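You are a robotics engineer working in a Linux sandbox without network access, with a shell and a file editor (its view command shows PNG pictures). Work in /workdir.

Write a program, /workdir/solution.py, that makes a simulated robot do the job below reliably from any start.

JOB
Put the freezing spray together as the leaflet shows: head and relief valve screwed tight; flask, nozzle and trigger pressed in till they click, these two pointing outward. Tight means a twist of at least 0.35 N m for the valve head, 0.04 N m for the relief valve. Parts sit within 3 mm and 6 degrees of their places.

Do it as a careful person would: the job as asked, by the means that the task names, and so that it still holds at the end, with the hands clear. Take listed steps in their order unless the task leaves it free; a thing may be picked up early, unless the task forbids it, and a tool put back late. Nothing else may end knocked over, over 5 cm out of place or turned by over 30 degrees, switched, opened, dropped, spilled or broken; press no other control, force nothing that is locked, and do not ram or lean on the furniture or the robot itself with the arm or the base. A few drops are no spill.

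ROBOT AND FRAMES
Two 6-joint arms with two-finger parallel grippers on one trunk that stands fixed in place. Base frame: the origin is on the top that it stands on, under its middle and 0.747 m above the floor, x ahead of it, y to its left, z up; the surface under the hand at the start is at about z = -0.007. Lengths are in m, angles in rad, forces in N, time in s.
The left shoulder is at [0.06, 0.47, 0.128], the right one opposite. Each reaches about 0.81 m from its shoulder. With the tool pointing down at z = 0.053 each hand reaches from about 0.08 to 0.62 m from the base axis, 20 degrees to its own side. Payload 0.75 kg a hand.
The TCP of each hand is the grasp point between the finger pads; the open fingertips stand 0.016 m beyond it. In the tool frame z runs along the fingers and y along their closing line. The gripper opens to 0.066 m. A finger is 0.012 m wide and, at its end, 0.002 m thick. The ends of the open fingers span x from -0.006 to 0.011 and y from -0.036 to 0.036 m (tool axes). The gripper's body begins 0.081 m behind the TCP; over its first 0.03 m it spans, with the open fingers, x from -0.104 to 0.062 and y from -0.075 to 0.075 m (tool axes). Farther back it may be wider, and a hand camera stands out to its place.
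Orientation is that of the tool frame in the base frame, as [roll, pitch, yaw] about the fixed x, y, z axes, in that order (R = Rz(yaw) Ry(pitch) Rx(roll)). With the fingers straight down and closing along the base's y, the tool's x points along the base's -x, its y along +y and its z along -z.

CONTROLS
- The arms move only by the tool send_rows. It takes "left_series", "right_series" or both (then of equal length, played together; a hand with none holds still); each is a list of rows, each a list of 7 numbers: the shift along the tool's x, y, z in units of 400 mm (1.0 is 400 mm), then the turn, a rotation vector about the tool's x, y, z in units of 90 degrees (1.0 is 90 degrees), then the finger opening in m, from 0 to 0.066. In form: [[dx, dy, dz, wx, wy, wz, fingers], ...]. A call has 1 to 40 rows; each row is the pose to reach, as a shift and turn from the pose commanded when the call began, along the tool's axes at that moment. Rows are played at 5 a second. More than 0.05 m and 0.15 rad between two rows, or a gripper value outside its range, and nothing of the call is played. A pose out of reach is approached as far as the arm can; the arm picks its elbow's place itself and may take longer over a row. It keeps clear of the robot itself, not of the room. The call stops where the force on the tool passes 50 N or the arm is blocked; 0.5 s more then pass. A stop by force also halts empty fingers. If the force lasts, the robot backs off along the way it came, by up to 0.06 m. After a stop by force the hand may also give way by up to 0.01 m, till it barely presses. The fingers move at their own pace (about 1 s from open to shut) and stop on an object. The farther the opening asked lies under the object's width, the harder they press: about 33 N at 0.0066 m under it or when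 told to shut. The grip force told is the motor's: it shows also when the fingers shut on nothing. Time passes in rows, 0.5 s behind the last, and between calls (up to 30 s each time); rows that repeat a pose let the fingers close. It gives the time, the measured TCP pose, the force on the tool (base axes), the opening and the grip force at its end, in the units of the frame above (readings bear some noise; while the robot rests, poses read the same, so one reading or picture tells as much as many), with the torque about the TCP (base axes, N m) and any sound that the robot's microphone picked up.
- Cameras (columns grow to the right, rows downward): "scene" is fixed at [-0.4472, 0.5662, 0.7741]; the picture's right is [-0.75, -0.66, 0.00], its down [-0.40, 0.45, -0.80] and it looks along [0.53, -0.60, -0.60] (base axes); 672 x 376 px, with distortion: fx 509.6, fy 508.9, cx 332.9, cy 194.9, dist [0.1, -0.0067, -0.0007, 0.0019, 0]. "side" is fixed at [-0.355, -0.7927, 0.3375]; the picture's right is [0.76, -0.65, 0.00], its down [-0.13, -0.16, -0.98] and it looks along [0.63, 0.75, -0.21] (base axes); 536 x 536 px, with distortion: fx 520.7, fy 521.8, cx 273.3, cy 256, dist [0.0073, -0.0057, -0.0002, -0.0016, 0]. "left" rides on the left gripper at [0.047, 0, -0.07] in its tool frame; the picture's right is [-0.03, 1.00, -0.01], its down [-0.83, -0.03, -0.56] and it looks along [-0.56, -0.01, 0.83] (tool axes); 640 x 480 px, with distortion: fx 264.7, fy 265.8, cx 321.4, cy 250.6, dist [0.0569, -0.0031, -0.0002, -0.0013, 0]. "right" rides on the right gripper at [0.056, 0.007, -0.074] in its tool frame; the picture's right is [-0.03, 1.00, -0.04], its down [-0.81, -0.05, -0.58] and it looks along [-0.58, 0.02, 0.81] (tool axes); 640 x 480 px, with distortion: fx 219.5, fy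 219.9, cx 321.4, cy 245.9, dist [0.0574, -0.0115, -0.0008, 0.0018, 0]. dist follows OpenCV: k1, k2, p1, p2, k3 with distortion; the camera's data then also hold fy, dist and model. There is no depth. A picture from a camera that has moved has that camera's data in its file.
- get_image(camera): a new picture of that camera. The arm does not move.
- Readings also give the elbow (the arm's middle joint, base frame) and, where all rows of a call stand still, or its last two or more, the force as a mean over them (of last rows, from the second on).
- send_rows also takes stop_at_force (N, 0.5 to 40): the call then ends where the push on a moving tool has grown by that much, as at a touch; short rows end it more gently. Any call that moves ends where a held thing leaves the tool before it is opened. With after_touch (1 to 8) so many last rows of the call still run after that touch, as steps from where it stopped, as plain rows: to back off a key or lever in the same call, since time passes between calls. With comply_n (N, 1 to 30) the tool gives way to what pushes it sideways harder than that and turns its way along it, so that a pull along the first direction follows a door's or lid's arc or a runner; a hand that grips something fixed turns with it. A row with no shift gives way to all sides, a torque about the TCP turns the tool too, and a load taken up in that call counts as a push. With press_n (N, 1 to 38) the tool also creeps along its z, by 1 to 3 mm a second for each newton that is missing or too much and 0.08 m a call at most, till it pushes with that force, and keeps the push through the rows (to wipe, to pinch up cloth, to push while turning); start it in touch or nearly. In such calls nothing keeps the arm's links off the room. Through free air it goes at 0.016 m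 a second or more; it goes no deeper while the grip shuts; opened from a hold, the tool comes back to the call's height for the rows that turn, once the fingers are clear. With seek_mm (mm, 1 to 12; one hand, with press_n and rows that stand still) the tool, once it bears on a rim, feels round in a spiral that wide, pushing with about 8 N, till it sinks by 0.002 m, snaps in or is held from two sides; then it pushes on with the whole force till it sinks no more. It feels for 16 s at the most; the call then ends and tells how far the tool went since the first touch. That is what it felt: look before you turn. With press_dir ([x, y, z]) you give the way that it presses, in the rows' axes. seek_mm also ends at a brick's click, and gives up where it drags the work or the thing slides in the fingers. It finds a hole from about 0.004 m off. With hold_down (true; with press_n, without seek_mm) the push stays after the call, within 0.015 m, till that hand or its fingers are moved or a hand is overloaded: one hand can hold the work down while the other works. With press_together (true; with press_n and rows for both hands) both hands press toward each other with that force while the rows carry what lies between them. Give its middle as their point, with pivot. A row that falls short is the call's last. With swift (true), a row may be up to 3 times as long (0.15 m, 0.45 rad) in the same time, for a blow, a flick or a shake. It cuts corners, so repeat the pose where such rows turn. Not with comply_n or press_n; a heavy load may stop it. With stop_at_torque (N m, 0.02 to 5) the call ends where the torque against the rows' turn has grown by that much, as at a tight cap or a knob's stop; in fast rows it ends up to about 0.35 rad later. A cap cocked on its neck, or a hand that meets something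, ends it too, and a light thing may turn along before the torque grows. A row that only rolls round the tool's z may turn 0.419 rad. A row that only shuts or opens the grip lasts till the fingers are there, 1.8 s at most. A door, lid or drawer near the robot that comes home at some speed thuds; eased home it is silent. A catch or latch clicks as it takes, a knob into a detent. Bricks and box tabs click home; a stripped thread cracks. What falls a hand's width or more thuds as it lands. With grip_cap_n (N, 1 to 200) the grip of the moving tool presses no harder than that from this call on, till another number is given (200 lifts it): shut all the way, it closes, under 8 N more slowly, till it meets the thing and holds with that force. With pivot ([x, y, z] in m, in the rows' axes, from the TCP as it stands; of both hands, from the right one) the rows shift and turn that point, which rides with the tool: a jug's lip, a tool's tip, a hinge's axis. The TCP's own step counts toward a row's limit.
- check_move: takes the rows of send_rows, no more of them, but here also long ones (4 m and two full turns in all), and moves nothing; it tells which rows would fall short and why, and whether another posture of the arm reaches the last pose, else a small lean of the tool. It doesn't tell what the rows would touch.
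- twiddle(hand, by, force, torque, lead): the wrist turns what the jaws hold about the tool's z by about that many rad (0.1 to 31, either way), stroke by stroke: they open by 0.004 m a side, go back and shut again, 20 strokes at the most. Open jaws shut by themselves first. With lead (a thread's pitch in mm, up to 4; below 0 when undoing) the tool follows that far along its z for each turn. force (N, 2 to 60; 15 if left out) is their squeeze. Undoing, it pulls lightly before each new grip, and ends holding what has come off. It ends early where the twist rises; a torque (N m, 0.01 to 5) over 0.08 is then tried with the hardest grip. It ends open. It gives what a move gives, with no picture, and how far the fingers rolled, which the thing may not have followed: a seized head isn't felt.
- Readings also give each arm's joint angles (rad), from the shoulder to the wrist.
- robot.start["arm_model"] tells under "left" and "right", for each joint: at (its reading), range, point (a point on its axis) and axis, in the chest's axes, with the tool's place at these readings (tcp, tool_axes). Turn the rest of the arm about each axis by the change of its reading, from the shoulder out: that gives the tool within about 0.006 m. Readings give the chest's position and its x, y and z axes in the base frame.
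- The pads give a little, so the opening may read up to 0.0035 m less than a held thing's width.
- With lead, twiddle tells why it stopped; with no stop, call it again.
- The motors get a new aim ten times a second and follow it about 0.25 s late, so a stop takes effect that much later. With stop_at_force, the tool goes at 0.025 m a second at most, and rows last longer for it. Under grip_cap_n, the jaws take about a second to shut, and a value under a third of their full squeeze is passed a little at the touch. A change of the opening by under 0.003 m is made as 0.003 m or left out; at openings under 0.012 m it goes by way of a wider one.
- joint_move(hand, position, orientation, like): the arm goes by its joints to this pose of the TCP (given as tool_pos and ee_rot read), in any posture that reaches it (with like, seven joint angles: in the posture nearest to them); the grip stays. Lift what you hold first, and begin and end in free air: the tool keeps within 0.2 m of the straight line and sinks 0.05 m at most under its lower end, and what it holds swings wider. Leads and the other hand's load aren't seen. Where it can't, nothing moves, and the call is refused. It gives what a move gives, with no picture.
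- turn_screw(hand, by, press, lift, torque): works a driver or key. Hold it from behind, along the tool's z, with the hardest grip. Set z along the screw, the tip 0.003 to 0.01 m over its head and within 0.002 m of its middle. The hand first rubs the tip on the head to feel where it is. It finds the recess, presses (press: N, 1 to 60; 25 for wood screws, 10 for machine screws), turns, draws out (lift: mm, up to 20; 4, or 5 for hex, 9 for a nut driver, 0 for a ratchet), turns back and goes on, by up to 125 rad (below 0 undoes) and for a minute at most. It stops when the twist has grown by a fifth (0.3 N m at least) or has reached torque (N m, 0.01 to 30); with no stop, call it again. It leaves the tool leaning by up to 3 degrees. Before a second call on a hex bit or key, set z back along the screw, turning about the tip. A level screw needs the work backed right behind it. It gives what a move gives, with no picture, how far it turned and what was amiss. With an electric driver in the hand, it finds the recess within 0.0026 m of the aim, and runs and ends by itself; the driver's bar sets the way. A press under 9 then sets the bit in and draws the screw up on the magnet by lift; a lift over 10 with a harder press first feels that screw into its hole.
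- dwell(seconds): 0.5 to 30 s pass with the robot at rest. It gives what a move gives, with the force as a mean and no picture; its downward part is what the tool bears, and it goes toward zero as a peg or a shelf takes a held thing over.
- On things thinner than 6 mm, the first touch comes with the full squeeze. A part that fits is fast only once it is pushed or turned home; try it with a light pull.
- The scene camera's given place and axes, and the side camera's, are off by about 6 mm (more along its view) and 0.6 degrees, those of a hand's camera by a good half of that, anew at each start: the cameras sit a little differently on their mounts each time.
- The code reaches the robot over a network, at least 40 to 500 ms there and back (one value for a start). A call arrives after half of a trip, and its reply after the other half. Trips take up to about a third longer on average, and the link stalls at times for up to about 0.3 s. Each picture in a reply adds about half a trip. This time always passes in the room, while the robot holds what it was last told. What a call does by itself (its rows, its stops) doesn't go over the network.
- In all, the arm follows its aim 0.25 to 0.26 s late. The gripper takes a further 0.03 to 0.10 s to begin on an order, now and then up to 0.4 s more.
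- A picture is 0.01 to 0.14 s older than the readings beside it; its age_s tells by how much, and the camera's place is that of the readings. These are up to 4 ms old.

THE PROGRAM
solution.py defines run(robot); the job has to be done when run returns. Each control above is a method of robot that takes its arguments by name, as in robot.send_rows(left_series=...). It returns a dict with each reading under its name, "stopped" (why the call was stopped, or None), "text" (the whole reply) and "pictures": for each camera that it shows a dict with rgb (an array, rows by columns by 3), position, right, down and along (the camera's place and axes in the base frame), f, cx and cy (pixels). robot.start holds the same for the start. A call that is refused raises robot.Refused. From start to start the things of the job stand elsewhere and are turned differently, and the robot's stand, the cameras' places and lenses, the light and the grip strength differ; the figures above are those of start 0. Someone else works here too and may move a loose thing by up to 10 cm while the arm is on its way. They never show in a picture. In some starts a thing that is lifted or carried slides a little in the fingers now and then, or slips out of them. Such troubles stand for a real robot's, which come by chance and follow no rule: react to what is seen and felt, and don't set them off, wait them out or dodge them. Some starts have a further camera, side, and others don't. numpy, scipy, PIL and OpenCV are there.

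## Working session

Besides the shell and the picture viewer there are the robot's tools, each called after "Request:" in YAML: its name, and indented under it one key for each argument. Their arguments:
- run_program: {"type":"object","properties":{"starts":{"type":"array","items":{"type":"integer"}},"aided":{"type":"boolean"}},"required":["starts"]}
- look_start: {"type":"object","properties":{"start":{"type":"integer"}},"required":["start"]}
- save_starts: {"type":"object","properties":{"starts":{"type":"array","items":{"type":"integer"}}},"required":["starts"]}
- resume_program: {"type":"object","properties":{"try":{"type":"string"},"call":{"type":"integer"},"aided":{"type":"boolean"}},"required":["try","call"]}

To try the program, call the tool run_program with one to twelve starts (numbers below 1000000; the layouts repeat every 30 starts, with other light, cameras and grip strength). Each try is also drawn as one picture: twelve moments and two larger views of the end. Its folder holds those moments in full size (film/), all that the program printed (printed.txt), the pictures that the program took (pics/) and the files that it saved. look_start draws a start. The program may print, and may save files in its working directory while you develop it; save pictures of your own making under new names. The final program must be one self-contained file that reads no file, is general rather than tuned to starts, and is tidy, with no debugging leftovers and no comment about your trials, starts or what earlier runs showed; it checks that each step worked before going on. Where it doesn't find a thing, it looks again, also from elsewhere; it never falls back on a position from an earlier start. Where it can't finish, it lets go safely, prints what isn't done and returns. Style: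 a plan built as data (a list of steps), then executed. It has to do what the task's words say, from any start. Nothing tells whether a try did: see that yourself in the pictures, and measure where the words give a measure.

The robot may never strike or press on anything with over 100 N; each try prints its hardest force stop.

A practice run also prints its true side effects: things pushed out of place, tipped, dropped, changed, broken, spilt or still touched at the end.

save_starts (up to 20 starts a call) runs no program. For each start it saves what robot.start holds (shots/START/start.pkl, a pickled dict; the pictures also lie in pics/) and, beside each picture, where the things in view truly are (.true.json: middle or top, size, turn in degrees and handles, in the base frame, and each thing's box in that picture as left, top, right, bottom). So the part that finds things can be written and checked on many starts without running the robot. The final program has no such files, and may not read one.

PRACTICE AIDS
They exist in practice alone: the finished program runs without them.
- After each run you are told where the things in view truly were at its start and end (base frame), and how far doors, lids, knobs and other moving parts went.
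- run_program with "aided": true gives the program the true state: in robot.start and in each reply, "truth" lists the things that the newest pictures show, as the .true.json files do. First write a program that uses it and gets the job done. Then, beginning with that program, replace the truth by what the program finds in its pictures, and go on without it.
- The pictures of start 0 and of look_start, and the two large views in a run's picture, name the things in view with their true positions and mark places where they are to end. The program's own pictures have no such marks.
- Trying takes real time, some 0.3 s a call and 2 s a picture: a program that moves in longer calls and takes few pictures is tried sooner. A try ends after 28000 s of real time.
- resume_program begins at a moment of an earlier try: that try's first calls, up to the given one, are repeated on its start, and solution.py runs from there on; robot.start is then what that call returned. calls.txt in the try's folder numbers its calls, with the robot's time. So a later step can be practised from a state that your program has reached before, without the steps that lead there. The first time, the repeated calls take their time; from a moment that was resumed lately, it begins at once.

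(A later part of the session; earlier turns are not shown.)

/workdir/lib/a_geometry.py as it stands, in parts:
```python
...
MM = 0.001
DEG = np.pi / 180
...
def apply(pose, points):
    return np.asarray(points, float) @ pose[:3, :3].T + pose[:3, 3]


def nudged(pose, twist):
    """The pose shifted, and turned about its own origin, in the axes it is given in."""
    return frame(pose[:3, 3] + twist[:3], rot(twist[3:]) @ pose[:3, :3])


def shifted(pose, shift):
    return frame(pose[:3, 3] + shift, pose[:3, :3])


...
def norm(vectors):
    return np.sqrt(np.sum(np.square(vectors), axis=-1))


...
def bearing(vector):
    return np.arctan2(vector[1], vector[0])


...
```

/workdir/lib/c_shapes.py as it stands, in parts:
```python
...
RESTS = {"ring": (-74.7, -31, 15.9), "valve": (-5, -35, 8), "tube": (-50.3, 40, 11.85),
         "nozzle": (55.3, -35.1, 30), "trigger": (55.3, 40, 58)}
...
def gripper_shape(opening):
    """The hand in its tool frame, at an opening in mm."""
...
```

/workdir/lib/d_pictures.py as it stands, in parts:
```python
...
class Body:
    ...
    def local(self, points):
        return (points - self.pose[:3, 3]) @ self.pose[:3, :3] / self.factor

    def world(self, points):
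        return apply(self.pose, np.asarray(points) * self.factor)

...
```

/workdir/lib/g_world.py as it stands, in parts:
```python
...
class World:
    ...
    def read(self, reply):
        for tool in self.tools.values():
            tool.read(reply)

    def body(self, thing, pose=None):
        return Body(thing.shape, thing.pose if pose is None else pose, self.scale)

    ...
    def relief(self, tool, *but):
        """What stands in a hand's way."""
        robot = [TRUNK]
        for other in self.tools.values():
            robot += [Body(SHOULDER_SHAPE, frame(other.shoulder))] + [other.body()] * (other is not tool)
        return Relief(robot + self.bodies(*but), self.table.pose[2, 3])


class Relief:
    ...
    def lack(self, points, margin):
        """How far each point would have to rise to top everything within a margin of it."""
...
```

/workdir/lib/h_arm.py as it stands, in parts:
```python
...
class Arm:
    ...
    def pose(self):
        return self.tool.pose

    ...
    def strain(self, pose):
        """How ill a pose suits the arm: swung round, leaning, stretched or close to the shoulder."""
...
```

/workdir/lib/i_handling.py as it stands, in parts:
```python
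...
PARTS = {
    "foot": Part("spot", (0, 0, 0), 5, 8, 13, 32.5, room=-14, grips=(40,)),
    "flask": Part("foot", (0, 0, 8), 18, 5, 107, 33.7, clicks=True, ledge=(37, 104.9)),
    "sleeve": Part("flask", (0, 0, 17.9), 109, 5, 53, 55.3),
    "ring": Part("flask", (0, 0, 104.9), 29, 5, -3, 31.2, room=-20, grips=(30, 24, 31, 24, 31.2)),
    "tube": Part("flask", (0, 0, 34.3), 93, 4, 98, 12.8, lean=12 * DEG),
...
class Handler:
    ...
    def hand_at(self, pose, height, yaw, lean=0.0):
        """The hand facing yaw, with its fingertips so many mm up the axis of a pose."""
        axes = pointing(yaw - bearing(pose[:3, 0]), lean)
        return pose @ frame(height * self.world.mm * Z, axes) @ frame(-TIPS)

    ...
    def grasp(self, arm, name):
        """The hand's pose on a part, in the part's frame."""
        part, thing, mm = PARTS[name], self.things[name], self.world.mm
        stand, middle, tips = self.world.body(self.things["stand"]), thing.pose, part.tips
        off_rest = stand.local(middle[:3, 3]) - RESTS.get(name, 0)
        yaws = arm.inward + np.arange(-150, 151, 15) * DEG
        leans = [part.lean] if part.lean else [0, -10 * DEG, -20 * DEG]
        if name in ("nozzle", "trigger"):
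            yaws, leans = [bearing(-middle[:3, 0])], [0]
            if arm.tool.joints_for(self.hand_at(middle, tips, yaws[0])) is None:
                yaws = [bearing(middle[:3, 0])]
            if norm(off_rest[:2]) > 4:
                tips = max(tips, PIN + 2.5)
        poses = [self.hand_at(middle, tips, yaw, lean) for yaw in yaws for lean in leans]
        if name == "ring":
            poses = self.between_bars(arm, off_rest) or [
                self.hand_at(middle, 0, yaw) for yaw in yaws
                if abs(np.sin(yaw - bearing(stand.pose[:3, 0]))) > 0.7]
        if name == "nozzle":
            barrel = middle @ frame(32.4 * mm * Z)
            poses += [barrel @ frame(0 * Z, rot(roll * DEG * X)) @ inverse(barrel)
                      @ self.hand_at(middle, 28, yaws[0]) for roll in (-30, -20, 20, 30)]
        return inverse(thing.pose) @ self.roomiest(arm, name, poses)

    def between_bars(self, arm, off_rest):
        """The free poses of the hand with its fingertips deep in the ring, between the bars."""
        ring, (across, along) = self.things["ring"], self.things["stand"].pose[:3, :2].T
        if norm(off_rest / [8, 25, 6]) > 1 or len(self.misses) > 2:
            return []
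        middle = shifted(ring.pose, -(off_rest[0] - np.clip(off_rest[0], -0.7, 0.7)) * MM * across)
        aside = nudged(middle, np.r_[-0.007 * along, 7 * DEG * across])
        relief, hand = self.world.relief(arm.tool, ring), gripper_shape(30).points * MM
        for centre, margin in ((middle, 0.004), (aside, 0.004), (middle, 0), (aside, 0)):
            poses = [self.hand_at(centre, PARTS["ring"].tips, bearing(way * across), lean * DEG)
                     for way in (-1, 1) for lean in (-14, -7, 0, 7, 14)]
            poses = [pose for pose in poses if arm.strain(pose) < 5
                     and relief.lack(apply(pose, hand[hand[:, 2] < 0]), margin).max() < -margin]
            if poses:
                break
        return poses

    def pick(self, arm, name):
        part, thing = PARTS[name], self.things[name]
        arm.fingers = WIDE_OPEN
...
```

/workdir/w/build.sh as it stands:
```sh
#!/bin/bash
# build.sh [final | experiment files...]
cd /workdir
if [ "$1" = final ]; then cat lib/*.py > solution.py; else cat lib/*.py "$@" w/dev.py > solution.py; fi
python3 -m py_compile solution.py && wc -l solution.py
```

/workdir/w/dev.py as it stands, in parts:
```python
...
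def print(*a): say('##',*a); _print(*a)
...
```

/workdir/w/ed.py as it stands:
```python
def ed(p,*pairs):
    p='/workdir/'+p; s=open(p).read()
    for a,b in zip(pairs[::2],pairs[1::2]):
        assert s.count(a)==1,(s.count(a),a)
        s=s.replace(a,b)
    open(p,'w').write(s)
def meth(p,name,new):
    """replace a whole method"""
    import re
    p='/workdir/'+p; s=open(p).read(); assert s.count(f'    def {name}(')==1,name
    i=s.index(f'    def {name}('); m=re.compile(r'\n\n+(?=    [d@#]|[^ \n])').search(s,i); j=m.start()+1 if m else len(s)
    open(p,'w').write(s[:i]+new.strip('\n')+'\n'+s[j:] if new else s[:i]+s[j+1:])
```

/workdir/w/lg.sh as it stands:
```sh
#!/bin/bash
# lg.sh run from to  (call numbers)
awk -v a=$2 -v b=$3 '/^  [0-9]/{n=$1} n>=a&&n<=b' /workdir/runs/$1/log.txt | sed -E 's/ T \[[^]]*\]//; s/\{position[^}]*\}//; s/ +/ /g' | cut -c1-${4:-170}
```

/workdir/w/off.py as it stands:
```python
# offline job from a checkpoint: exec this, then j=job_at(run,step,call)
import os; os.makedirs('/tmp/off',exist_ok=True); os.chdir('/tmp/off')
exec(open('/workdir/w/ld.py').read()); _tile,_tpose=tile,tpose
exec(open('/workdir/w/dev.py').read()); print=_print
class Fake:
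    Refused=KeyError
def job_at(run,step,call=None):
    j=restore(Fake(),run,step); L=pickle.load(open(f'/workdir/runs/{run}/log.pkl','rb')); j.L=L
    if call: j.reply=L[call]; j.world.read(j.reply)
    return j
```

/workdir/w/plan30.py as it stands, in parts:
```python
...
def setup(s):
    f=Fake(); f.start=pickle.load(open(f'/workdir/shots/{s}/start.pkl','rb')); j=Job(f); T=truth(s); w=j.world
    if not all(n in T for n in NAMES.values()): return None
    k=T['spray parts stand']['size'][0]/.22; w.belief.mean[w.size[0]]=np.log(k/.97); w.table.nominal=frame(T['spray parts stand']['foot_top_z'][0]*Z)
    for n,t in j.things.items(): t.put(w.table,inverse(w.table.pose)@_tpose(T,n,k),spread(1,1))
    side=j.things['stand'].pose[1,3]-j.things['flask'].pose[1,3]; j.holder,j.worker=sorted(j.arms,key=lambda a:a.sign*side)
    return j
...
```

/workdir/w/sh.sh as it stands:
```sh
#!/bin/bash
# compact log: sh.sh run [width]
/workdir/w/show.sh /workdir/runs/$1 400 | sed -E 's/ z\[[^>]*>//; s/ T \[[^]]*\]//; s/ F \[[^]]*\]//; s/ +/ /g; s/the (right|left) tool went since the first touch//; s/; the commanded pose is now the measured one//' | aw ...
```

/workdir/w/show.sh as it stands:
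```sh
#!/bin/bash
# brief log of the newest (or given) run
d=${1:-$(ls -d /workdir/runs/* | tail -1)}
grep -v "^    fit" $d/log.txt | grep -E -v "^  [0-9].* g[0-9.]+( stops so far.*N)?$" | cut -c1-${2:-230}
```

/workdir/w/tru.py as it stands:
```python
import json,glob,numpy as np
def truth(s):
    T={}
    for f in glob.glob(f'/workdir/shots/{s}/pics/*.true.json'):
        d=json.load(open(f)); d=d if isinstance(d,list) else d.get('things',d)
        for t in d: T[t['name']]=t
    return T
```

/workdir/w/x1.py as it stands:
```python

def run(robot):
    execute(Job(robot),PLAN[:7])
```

```bash
cd /workdir && export OMP_NUM_THREADS=1 OPENBLAS_NUM_THREADS=1 && cat > w/t1.py <<'E'
import sys
A=sys.argv[1:]; sys.argv=sys.argv[:1]
exec(open('/workdir/w/plan30.py').read())
for s in map(int,A):
    j=setup(s)
    if not j: continue
    for n in('foot','flask','sleeve'): j.things[n].parent=None
    arm=j.worker; t=j.things['ring']; st=j.world.body(j.things['stand']); off=st.local(t.pose[:3,3])-RESTS['ring']
    print(s,f'k{j.world.scale:.2f} ring',t.pose[:2,3]*1000,f'{bearing(st.pose[:3,0])/DEG:.0f}','tube',st.local(j.things['tube'].pose[:3,3]),'off',off)
    across,along=st.pose[:3,:2].T; R=j.world.relief(arm.tool,t); hand=gripper_shape(30).points*MM; hand=hand[hand[:,2]<0]
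    m=shifted(t.pose,-off[0]*MM*across)
    for sh,ro in((7,7),(10,7),(10,9)):
        c=nudged(m,np.r_[-sh*MM*along,ro*DEG*across]); o=[]
        for way in(-1,1):
            for lean in(-14,-7,0,7,14):
                p=j.hand_at(c,-3,bearing(way*across),lean*DEG); l=R.lack(apply(p,hand),0); o.append(f"{l.max()*1000:.0f}{'h' if hand[l.argmax(),0]<-.04 else 'r'}/{arm.strain(p):.0f}")
        print('   ',sh,ro,*o)
E
python w/t1.py 17 18 20 23 25 12 13 22
```

```text
17 k1.00 ring [ 247. -117.] -90 tube [-76.  39.  10.] off [ 2.7  2.  -0.4]
    7 7 10r/1 10r/0 9r/0 10r/0 9r/1 9r/6 10r/5 9r/5 10r/5 10r/6
    10 7 9r/1 10r/0 9r/0 9r/0 8r/1 8r/6 9r/5 9r/5 10r/5 9r/6
    10 9 5r/1 7r/1 7r/0 7r/1 -9r/1 -8r/6 6r/6 7r/5 7r/6 5r/6
18 k0.95 ring [  45. -111.] -89 tube [-50.1  40.   12.7] off [ 2.2 -3.7 -0.3]
    7 7 38h/1 24h/0 44h/0 9r/0 11r/1 11r/6 9r/5 6r/5 17r/5 40r/6
    10 7 38h/1 63h/0 50h/0 9r/0 10r/1 10r/6 9r/5 -16r/5 30r/5 40r/6
    10 9 77h/1 65h/1 51h/0 39h/1 -14r/1 -13r/6 -15r/6 -16r/5 31r/6 41r/6
20 k0.96 ring [  54. -108.] -88 tube [-50.5  40.2  11.4] off [ 1.9 -2.8 -0.7]
    7 7 36h/1 24h/0 10h/0 10r/0 12r/1 12r/6 10r/5 7r/5 17r/5 40r/6
    10 7 37h/1 24h/0 11h/0 -2h/0 0r/1 0r/6 -14r/5 -16r/5 17r/5 40r/6
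    10 9 38h/1 25h/1 46h/0 -0h/1 -14r/1 -13r/6 -15r/5 -16r/5 29r/5 41r/6
23 k0.93 ring [168. -66.] -91 tube [-73.8  47.    9.7] off [-4.2  1.7 -1.1]
    7 7 1r/1 3r/0 3r/0 3r/0 2r/1 2r/6 3r/inf 3r/inf 3r/inf 2r/inf
    10 7 -12r/1 -9r/0 -7r/0 -4r/0 -1r/1 -1r/inf -4r/inf -7r/inf -9r/inf -13r/inf
    10 9 -13r/1 -14r/1 -9r/0 -6r/1 -4r/1 -4r/inf -6r/inf -9r/inf -12r/inf -14r/inf
25 k0.95 ring [198. -86.] -93 tube [-74.9  41.4   9.5] off [ 3.5  2.  -0.4]
    7 7 4r/1 4r/0 4r/0 4r/0 4r/1 4r/6 4r/5 4r/5 5r/inf 4r/inf
    10 7 3r/1 4r/0 4r/0 4r/0 3r/1 3r/6 4r/5 4r/inf 4r/inf 3r/inf
    10 9 -13r/1 -15r/1 -8r/0 -5r/1 -3r/1 -3r/inf -5r/inf -8r/inf -11r/inf -14r/inf
12 k0.96 ring [ 98. -80.] -64 tube [-50.3  39.6  12.5] off [-4.7 -3.4 -0.6]
    7 7 37h/1 22h/1 8h/0 11r/1 13r/1 13r/5 11r/4 8r/4 5r/4 -3r/5
    10 7 38h/1 22h/1 8h/0 10r/1 10r/1 10r/5 9r/4 8r/4 -15r/4 15r/5
    10 9 39h/1 42h/1 10h/0 -16r/1 -14r/1 -13r/5 -15r/4 -16r/4 -16r/4 18r/5
13 k0.97 ring [ 183. -140.] -120 tube [-50.   39.1  11.4] off [ 2.4  1.2 -0.8]
    7 7 -8r/1 6r/1 8r/0 11r/1 14r/1 14r/5 11r/4 8r/4 5r/4 -9r/5
    10 7 -12r/1 -10r/1 8r/0 11r/1 14r/1 14r/5 11r/4 8r/4 5r/4 -9r/5
    10 9 -13r/1 -15r/1 5r/1 8r/1 10r/1 10r/5 8r/4 5r/4 -15r/4 -9r/5
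22 k0.98 ring [233. -79.] -128 tube [-50.5  39.7  12.3] off [ 3.7 -1.1 -1. ]
    7 7 204h/1 158h/1 10r/0 13r/1 15r/1 15r/4 13r/4 10r/3 7r/4 -9r/4
    10 7 206h/1 152h/1 10r/0 13r/1 14r/1 14r/4 12r/4 10r/3 -15r/4 -13r/4
    10 9 208h/2 152h/1 -16r/1 -15r/1 -14r/2 -13r/4 -14r/4 -16r/3 -15r/4 -14r/4
```

```bash
cd /workdir && export OMP_NUM_THREADS=1 OPENBLAS_NUM_THREADS=1 && python - <<'E'
exec(open('w/ed.py').read())
meth('lib/i_handling.py','between_bars','''
    def between_bars(self, arm, off_rest):
        """The best pose of the hand with its fingertips deep in the ring, if there is a free one."""
        ring, (across, along) = self.things["ring"], self.things["stand"].pose[:3, :2].T
        if norm(off_rest / [8, 25, 6]) > 1 or len(self.misses) > 2:
            return []
        middle = shifted(ring.pose, -(off_rest[0] - np.clip(off_rest[0], -0.7, 0.7)) * MM * across)
        relief, hand = self.world.relief(arm.tool, ring), gripper_shape(30).points * MM
        options = []
        for shy, way, lean in product((0, 0.7, 1), (-1, 1), (-14, -7, 0, 7, 14)):
            off_tube = nudged(middle, shy * np.r_[-0.01 * along - 0.0007 * Z, 9 * DEG * across])
            pose = self.hand_at(off_tube, PARTS["ring"].tips, bearing(way * across), lean * DEG)
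            bulk = apply(pose, hand[hand[:, 2] < 0])
            crowding = sum(weight * (relief.lack(bulk, margin).max() > -margin)
                           for margin, weight in ((0, 100), (0.002, 2), (0.004, 1)))
            options.append((crowding + arm.strain(pose) + shy, pose))
        cost, pose = min(options, key=lambda option: option[0])
        return [pose] if cost < 100 else []
''')
ed('lib/i_handling.py','room=-20','room=-26')
E
python w/plan30.py $(seq 0 29) | sed 's/ | [a-z]* LEAF[0-9]*//g; s/ring //' | paste - - - ; sed -i 's/PLAN\[:7\]/PLAN[:5]/' w/x1.py; w/build.sh w/x1.py
```

```text
0 | j2 s-10 l-14 r0 c1.0	1 | j8 s-8 l-7 r-9 c0.6	2 | j4 s-9 l-7 r-9 c0.6
3 | j-26 s20 l-14 r0 c1.0	4 | j-3 s-5 l-14 r0 c0.9	5 | j-12 s4 l-14 r0 c0.9
6 | j-21 s12 l-14 r0 c1.0	7 | j-10 s2 l-14 r0 c0.9	8 | j-3 s0 l-14 r0 c0.9
9 | j-17 s4 l-14 r0 c0.9	10 | j41 s-61 l-14 r0 c1.5	11 | j9 s10 l-7 r-9 c0.6 | j-111 nozzle s145 l0 r29 c66.8
12 | j-24 s26 l7 r-9 c0.7	13 | j20 s-30 l-7 r-9 c0.8	14 | j-1 s-22 l-14 r0 c1.0
15 | j7 s-16 l-14 r0 c1.0	16 | j-3 s-15 l-14 r0 c1.0	17 | j-23 s0 l14 r-9 c1.3 HIT7
18 | j22 s1 l14 r-9 c1.3	19 | j-33 s15 l-14 r0 c1.0	20 | j19 s2 l14 r-9 c1.3
21 | j-36 s32 l-0 r-6 c0.4	22 | j24 s-38 l0 r-9 c0.6	23 | j-2 s-1 l0 r-9 c0.4
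24 | j-23 s13 l-14 r0 c1.0	25 | j-4 s-3 l0 r-9 c0.4 HIT2	26 | j5 s-21 l0 r-9 c0.5 | j141 nozzle s174 l-0 r-20 c6.5
27 -	28 | j-8 s-5 l-14 r0 c0.9	29 | j-6 s4 l-14 r0 c0.9
2111 solution.py
```

Request:
run_program:
  starts: [20,17,7,22]
  aided: true

```text
start 20: the program ran to its end; ended at 423 s after 312 calls; force stops 0; side effects: none; picture: runs/056_start20/film.png
truly, at the start (base frame, m): spray foot middle [0.151, 0.09, 0.009], turned -74.0 degrees; insulating sleeve middle [0.256, 0.244, 0.033], turned -58.0 degrees; seal ring middle [0.054, -0.108, 0.014]; dip tube middle [0.126, -0.127, 0.059], turned 130.0 degrees; spray flask middle [0.157, 0.282, 0.058], turned -93.0 degrees; valve head middle [0.032, 0.334, 0.02], turned -54.0 degrees; relief valve middle [0.047, -0.191, 0.019], turned -69.0 degrees; spray nozzle middle [0.058, -0.258, 0.043], turned -88.0 degrees; spray trigger middle [0.131, -0.254, 0.039], turned 90.0 degrees; leaflet middle [0.364, -0.048, 0.138], turned -89.0 degrees; drying beads tub middle [0.557, -0.581, 0.042], turned -92.0 degrees; spray parts stand middle [0.089, -0.177, 0.047], turned -88.0 degrees
truly, at the end (base frame, m): spray foot middle [0.121, 0.002, 0.009], turned -34.0 degrees; insulating sleeve middle [0.121, 0.002, 0.058], turned 43.0 degrees; seal ring middle [0.037, -0.101, 0.014]; dip tube middle [0.106, -0.124, 0.059], turned 135.0 degrees; spray flask middle [0.121, 0.002, 0.066], turned -95.0 degrees; valve head middle [0.032, 0.334, 0.02], turned -54.0 degrees; relief valve middle [0.032, -0.193, 0.019], turned -64.0 degrees; spray nozzle middle [0.048, -0.26, 0.043], turned -83.0 degrees; spray trigger middle [0.12, -0.249, 0.039], turned 95.0 degrees; spray parts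 stand middle [0.072, -0.176, 0.047], turned -83.0 degrees; leaflet middle [0.364, -0.048, 0.138], turned -89.0 degrees
Setback (lay the seal ring round the neck): the fingers missed the ring
Setback (lay the seal ring round the neck): the ring does not show in the fingers
Setback (lay the seal ring round the neck): the ring does not show in the fingers
Setback (lay the seal ring round the neck): the ring does not show in the fingers
Not done: lay the seal ring round the neck
313 calls, 592 s, cpu 71 s

start 17: the program ran to its end; ended at 434 s after 282 calls; force stops 0; side effects: none; picture: runs/056_start17/film.png
truly, at the start (base frame, m): spray foot middle [0.164, 0.03, 0.007], turned -88.0 degrees; insulating sleeve middle [0.117, 0.318, 0.031], turned -124.0 degrees; seal ring middle [0.247, -0.117, 0.012]; dip tube middle [0.315, -0.113, 0.057], turned 87.0 degrees; spray flask middle [0.263, 0.197, 0.057], turned -85.0 degrees; valve head middle [0.168, 0.18, 0.018], turned -83.0 degrees; relief valve middle [0.252, -0.185, 0.017], turned -116.0 degrees; spray nozzle middle [0.241, -0.272, 0.042], turned -90.0 degrees; spray trigger middle [0.319, -0.245, 0.037], turned 108.0 degrees; leaflet middle [0.467, 0.094, 0.124], turned -90.0 degrees; spray parts stand middle [0.276, -0.189, 0.046], turned -90.0 degrees
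truly, at the end (base frame, m): spray foot middle [0.124, -0.013, 0.007], turned -49.0 degrees; insulating sleeve middle [0.124, -0.013, 0.057], turned -44.0 degrees; seal ring middle [0.225, -0.126, 0.009]; dip tube middle [0.303, -0.064, 0.008], turned 9.0 degrees; spray flask middle [0.124, -0.013, 0.066], turned -85.0 degrees; valve head middle [0.168, 0.18, 0.018], turned -83.0 degrees; relief valve middle [0.251, -0.196, 0.017], turned -116.0 degrees; spray nozzle middle [0.24, -0.283, 0.042], turned -90.0 degrees; spray trigger middle [0.317, -0.259, 0.036], turned 117.0 degrees; spray parts stand middle [0.275, -0.2, 0.046], turned -90.0 degrees; leaflet middle [0.467, 0.094, 0.124], turned -90.0 degrees
Setback (lay the seal ring round the neck): the ring does not show in the fingers
Setback (lay the seal ring round the neck): the ring does not show in the fingers
Setback (lay the seal ring round the neck): the ring does not show in the fingers
Setback (lay the seal ring round the neck): the fingers missed the ring
Not done: lay the seal ring round the neck
283 calls, 588 s, cpu 68 s

start 7: the program ran to its end; ended at 395 s after 270 calls; force stops 0; side effects: none; picture: runs/056_start7/film.png
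truly, at the start (base frame, m): spray foot middle [0.154, -0.103, 0.009], turned 90.0 degrees; insulating sleeve middle [0.202, -0.357, 0.032], turned 133.0 degrees; seal ring middle [0.165, 0.04, 0.013]; dip tube middle [0.094, 0.063, 0.057], turned 171.0 degrees; spray flask middle [0.108, -0.245, 0.056], turned 113.0 degrees; valve head middle [0.216, -0.256, 0.019], turned 126.0 degrees; relief valve middle [0.146, 0.087, 0.019], turned -108.0 degrees; spray nozzle middle [0.159, 0.19, 0.042], turned 92.0 degrees; spray trigger middle [0.091, 0.188, 0.036], turned -86.0 degrees; spray parts stand middle [0.13, 0.111, 0.045], turned 92.0 degrees
truly, at the end (base frame, m): spray foot middle [0.1, -0.059, 0.009], turned 110.0 degrees; insulating sleeve middle [0.099, -0.059, 0.056], turned 147.0 degrees; seal ring middle [0.101, -0.058, 0.104]; dip tube middle [0.094, 0.063, 0.057], turned 171.0 degrees; spray flask middle [0.1, -0.059, 0.064], turned 113.0 degrees; valve head middle [0.216, -0.256, 0.019], turned 126.0 degrees; relief valve middle [0.146, 0.087, 0.019], turned -108.0 degrees; spray nozzle middle [0.159, 0.191, 0.042], turned 92.0 degrees; spray trigger middle [0.108, 0.192, 0.01], turned -127.0 degrees; spray parts stand middle [0.13, 0.111, 0.045], turned 92.0 degrees; leaflet middle [-0.222, -0.024, 0.132], turned 98.0 degrees
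The spray is put together.
271 calls, 553 s, cpu 65 s

start 22: the program ran to its end; ended at 513 s after 323 calls; force stops 0; side effects: none; picture: runs/056_start22/film.png
truly, at the start (base frame, m): spray foot middle [0.121, 0.034, 0.006], turned -77.0 degrees; insulating sleeve middle [0.112, 0.265, 0.03], turned -48.0 degrees; seal ring middle [0.233, -0.079, 0.011]; dip tube middle [0.276, -0.138, 0.056], turned 29.0 degrees; spray flask middle [0.252, 0.215, 0.055], turned -101.0 degrees; valve head middle [0.104, 0.138, 0.017], turned -88.0 degrees; relief valve middle [0.198, -0.105, 0.016], turned -129.0 degrees; spray nozzle middle [0.138, -0.208, 0.04], turned -106.0 degrees; spray trigger middle [0.211, -0.238, 0.036], turned 48.0 degrees; leaflet middle [0.444, 0.097, 0.135], turned -82.0 degrees; spray parts stand middle [0.215, -0.153, 0.044], turned -128.0 degrees
truly, at the end (base frame, m): spray foot middle [0.129, -0.006, 0.006], turned -9.0 degrees; insulating sleeve middle [0.129, -0.007, 0.055], turned -128.0 degrees; seal ring middle [0.234, -0.068, 0.011]; dip tube middle [0.273, -0.127, 0.056], turned 31.0 degrees; spray flask middle [0.129, -0.006, 0.063], turned -105.0 degrees; valve head middle [0.104, 0.138, 0.017], turned -88.0 degrees; relief valve middle [0.194, -0.098, 0.016], turned -126.0 degrees; spray nozzle middle [0.15, -0.199, 0.007], turned -47.0 degrees; spray trigger middle [0.212, -0.23, 0.036], turned 50.0 degrees; spray parts stand middle [0.213, -0.145, 0.044], turned -125.0 degrees; leaflet middle [0.444, 0.097, 0.135], turned -82.0 degrees
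Setback (lay the seal ring round the neck): the ring does not show in the fingers
Setback (lay the seal ring round the neck): the ring does not show in the fingers
Setback (lay the seal ring round the neck): the ring does not show in the fingers
Setback (lay the seal ring round the neck): the fingers missed the ring
Not done: lay the seal ring round the neck
324 calls, 639 s, cpu 85 s
```

```bash
cd /workdir && for s in 20 17 22; do echo "--- $s"; n=$(grep -m1 "^== 4" runs/056_start$s/log.txt | awk '{print $5}'); m=$(grep -m1 "^== None" runs/056_start$s/log.txt | awk '{print $5}'); w/lg.sh 056_start$s $((n+5)) $m 110 | grep -v "fit.* \(stand\|valve\|tube\|head\|nozzle\|trigger\|foot\)" | awk '/fit/{printf "%s:%s ",$2,$4; next} {print}' | sed 's/{right: //; s/ t[0-9.]* / /' | head -32; done;  w/sh.sh 056_start7 150 | sed -n '/^== 4/,$p'
```

```text
--- 20
 190 3} [ 48.1 -117.7 50. ] F [-1.7, 2.9, 6.3] op5.2 g0.0
 191 2} [ 47.5 -116.6 50.9] F [0.4, 7.3, -4.5] op5.2 g0.1
 192 2} [ 47.5 -116.6 51.4] F [-1.8, 2.4, -7.0] op5.2 g0.0
 193 2} [ 48.4 -116.7 51.5] F [-0.7, -1.3, -2.8] op5.2 g0.0
 194 5} [ 48.3 -117.3 34.1] F [1.1, 2.7, 7.3] op5.2 g0.0
195r:sup0.99  196 2} [ 49. -116.1 31.9] F [0.0, -1.6, 5.9] op5.2 g0.0
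 197 3} [ 49.5 -115. 30.8] F [-2.2, 0.4, 18.1] op4.9 g0.1
 198 2} [ 49.4 -115. 30.8] F [1.0, -11.1, 11.7] op4.6 g0.0
 199 2} [ 49.4 -115. 30.8] F [0.8, -11.6, 13.8] op4.6 g0.0
 200 2} [ 49.2 -114.8 30.7] F [3.3, -15.3, 14.9] op4.6 g0.0
 201 2} [ 49.2 -114.8 30.7] F [2.9, -14.3, 17.5] op4.6 g0.1
 202 2} [ 49.2 -114.6 30.7] F [1.3, -16.5, 18.6] op4.6 g0.0
 203 2} [ 49.2 -114.5 30.7] F [1.1, -15.6, 18.3] op4.6 g0.1
 204 2} [ 49.2 -114.5 30.7] F [2.1, -13.4, 19.1] op4.6 g0.1
 205 2} [ 49.2 -114.3 30.7] F [2.1, -13.4, 20.7] op4.6 g0.0
 206 4} [ 49.3 -114.3 30.8] F [-0.4, -1.2, 8.3] op4.6 g0.2
true
## Setback (lay the seal ring round the neck): the fingers missed the ring
== None recover call 206 real 381 k 0.958
--- 17
 146 3} [ 237.8 -110.2 50.3] F [2.5, 3.3, 7.3] op4.6 g0.0
 147 2} [ 238. -111.7 48.6] F [-3.0, -7.9, 0.5] op4.6 g0.0
 148 5} [ 238.2 -110.4 29.9] F [0.8, 4.2, 7.5] op4.6 g0.1
149r:sup0.94  150 2} [ 237.7 -111.2 27.1] F [-3.1, -9.3, 1.9] op4.6 g0.0
 151 2} [ 238.5 -111.2 22.7] F [-5.5, -14.0, 5.8] op4.5 g0.1
 152 2} [ 238.7 -111.2 22.6] F [-3.0, -10.8, 5.1] op4.5 g0.0
 153 2} [ 238.7 -111.2 22.6] F [-3.6, -11.2, 4.9] op4.5 g0.0
 154 2} [ 238.7 -111.2 22.6] F [-3.6, -11.7, 5.4] op4.5 g0.0
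 155 2} [ 238. -110.6 22.2] F [-5.0, -14.6, 5.3] op4.3 g0.1
 156 2} [ 238. -110.7 21.7] F [-4.1, -9.5, 6.3] op4.5 g0.1
 157 2} [ 238.8 -111.2 21.2] F [-0.6, -0.6, 2.6] op4.5 g0.1
 158 4} [ 239.8 -111.6 21.6] F [0.6, -5.2, 3.6] op29.0 g0.1
 159 4} [ 240.3 -111.6 21.6] F [-0.5, -0.5, 3.2] op24.6 g0.0
 160 4} [ 241. -111.6 21.3] F [-0.4, 1.2, 3.4] op30.2 g0.1
 161 4} [ 240.5 -111.4 21.2] F [1.2, 4.7, 2.9] op23.4 g0.4
 162 4} [ 241. -111.5 21.2] F [0.5, 1.7, 2.0] op30.9 g0.0
163r:sup0.45 163r:sup0.35 163r:sup0.34 163r:sup0.35 163r:sup0.45 163r:sup0.53 163r:sup0.49 163r:sup0.33 163r:sup0.37 163r:sup0.53  164 6} [ 240.3 -114.1 40.9] F [-0.4, -3.4, -10.3] op31.4 g0.0
165r:sup0.07 165r:sup0.08 165r:sup0.12 165r:sup0.18 165r:sup0.18 165r:sup0.67 165r:sup0.34 165r:sup0.28 165r:sup0.23 165r:sup0.67  166 4} [ 239.8 -114. 40.9] F [2.4, 5.7, 1.8] op4.8 g0.1
true
## Setback (lay the seal ring round the neck): the ring does not show in the fingers
== None recover call 166 real 373 k 0.993
--- 22
 166 3} [227.8 -61.6 48.5] F [1.8, 3.4, 5.6] op5.3 g0.0
 167 2} [227.6 -62.5 46. ] F [-5.0, -10.2, 0.3] op5.3 g0.0
 168 5} [227.9 -61.3 30.9] F [0.9, 3.7, 6.5] op5.3 g0.0
169r:sup0.93  170 2} [227.6 -62. 27.9] F [-2.7, -7.8, 3.9] op5.3 g0.0
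 171 2} [227.6 -62.1 27.6] F [-3.7, -7.8, 3.3] op5.3 g0.0
 172 3} [227.8 -61.7 23. ] F [4.0, 10.8, 4.5] op5.3 g0.0
 173 2} [227.7 -62.3 22.3] F [-6.0, -15.5, 1.8] op5.3 g0.0
 174 2} [227.7 -62.3 22.2] F [-1.8, -4.6, 5.2] op5.3 g0.1
 175 2} [227.7 -62.2 22.2] F [-1.3, -4.3, 4.9] op5.3 g0.1
 176 2} [227.4 -61.9 20.9] F [-6.1, -15.6, 3.0] op5.3 g0.0
 177 4} [228.2 -62.2 22. ] F [-4.8, -13.2, 0.3] op29.1 g0.0
 178 4} [228.1 -62.3 22.4] F [-4.8, -12.8, -1.4] op23.2 g0.0
 179 4} [228.2 -62.5 23.1] F [-4.7, -12.8, -0.4] op29.8 g0.0
 180 4} [228.3 -62.6 23.6] F [-6.7, -13.0, 0.4] op23.2 g0.0
 181 4} [228.8 -62.8 23.9] F [-4.1, -11.8, 0.0] op30.1 g0.0
182r:sup0.44 182r:sup0.62 182r:sup0.18 182r:sup0.23 182r:sup0.62  183 6} [228.6 -63.7 43.7] F [-0.8, -1.3, -9.7] op30.4 g0.1
184r:sup0.17 184r:sup0.26 184r:sup0.32 184r:sup0.21 184r:sup0.32 184r:sup0.71 184r:sup0.39 184r:sup0.33 184r:sup0.26 184r:sup0.71  185 4} [228.7 -63.7 43.6] F [-3.2, -6.8, -0.7] op4.7 g0.0
true
## Setback (lay the seal ring round the neck): the ring does not show in the fingers
== None recover call 185 real 404 k 0.973
== 4 lay_ring call 131 real 278 k 0.933
in hand ring swing 2 [ 0.5 -0.2 -6.1] [12.7 0.2] op -0.0
seen ring[ 0.7 -0.4 10.4]t33 / ring[ 0.8 1.8 20.6]y-113t0 
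seen ring[-0.8 1.7 -0.5]t2 / ring[ 0.5 -1.3 -0.4]y-113t0 
centre [1.8 0.9] true [1. 1.]
seen ring[-0.7 1.4 -0.6]t2 / ring[ 0.5 -1.3 -0.4]y-113t0 
centre [1.4 0.8] true [1. 1.]
seen ring[-2. 2.1 1. ]t3 / ring[ 0.1 -2.2 -0.4]y-113t0 
centre [2.3 0.8] true [2. 1.]
seen ring[-1.7 1.9 0.7]t3 / ring[ 0.5 -1.3 -0.4]y-113t0 
## The spray is put together.
## 271 calls, 553 s, cpu 65 s
```

```bash
cd /workdir && ls && wc -l lib/*.py
```

```text
__pycache__
lib
old
pics
runs
shots
solution.py
start0
w
   98 lib/a_geometry.py
  157 lib/b_solids.py
   76 lib/c_shapes.py
  142 lib/d_pictures.py
  175 lib/e_belief.py
  112 lib/f_fitting.py
  236 lib/g_world.py
  169 lib/h_arm.py
  470 lib/i_handling.py
  358 lib/j_job.py
 1993 total
```

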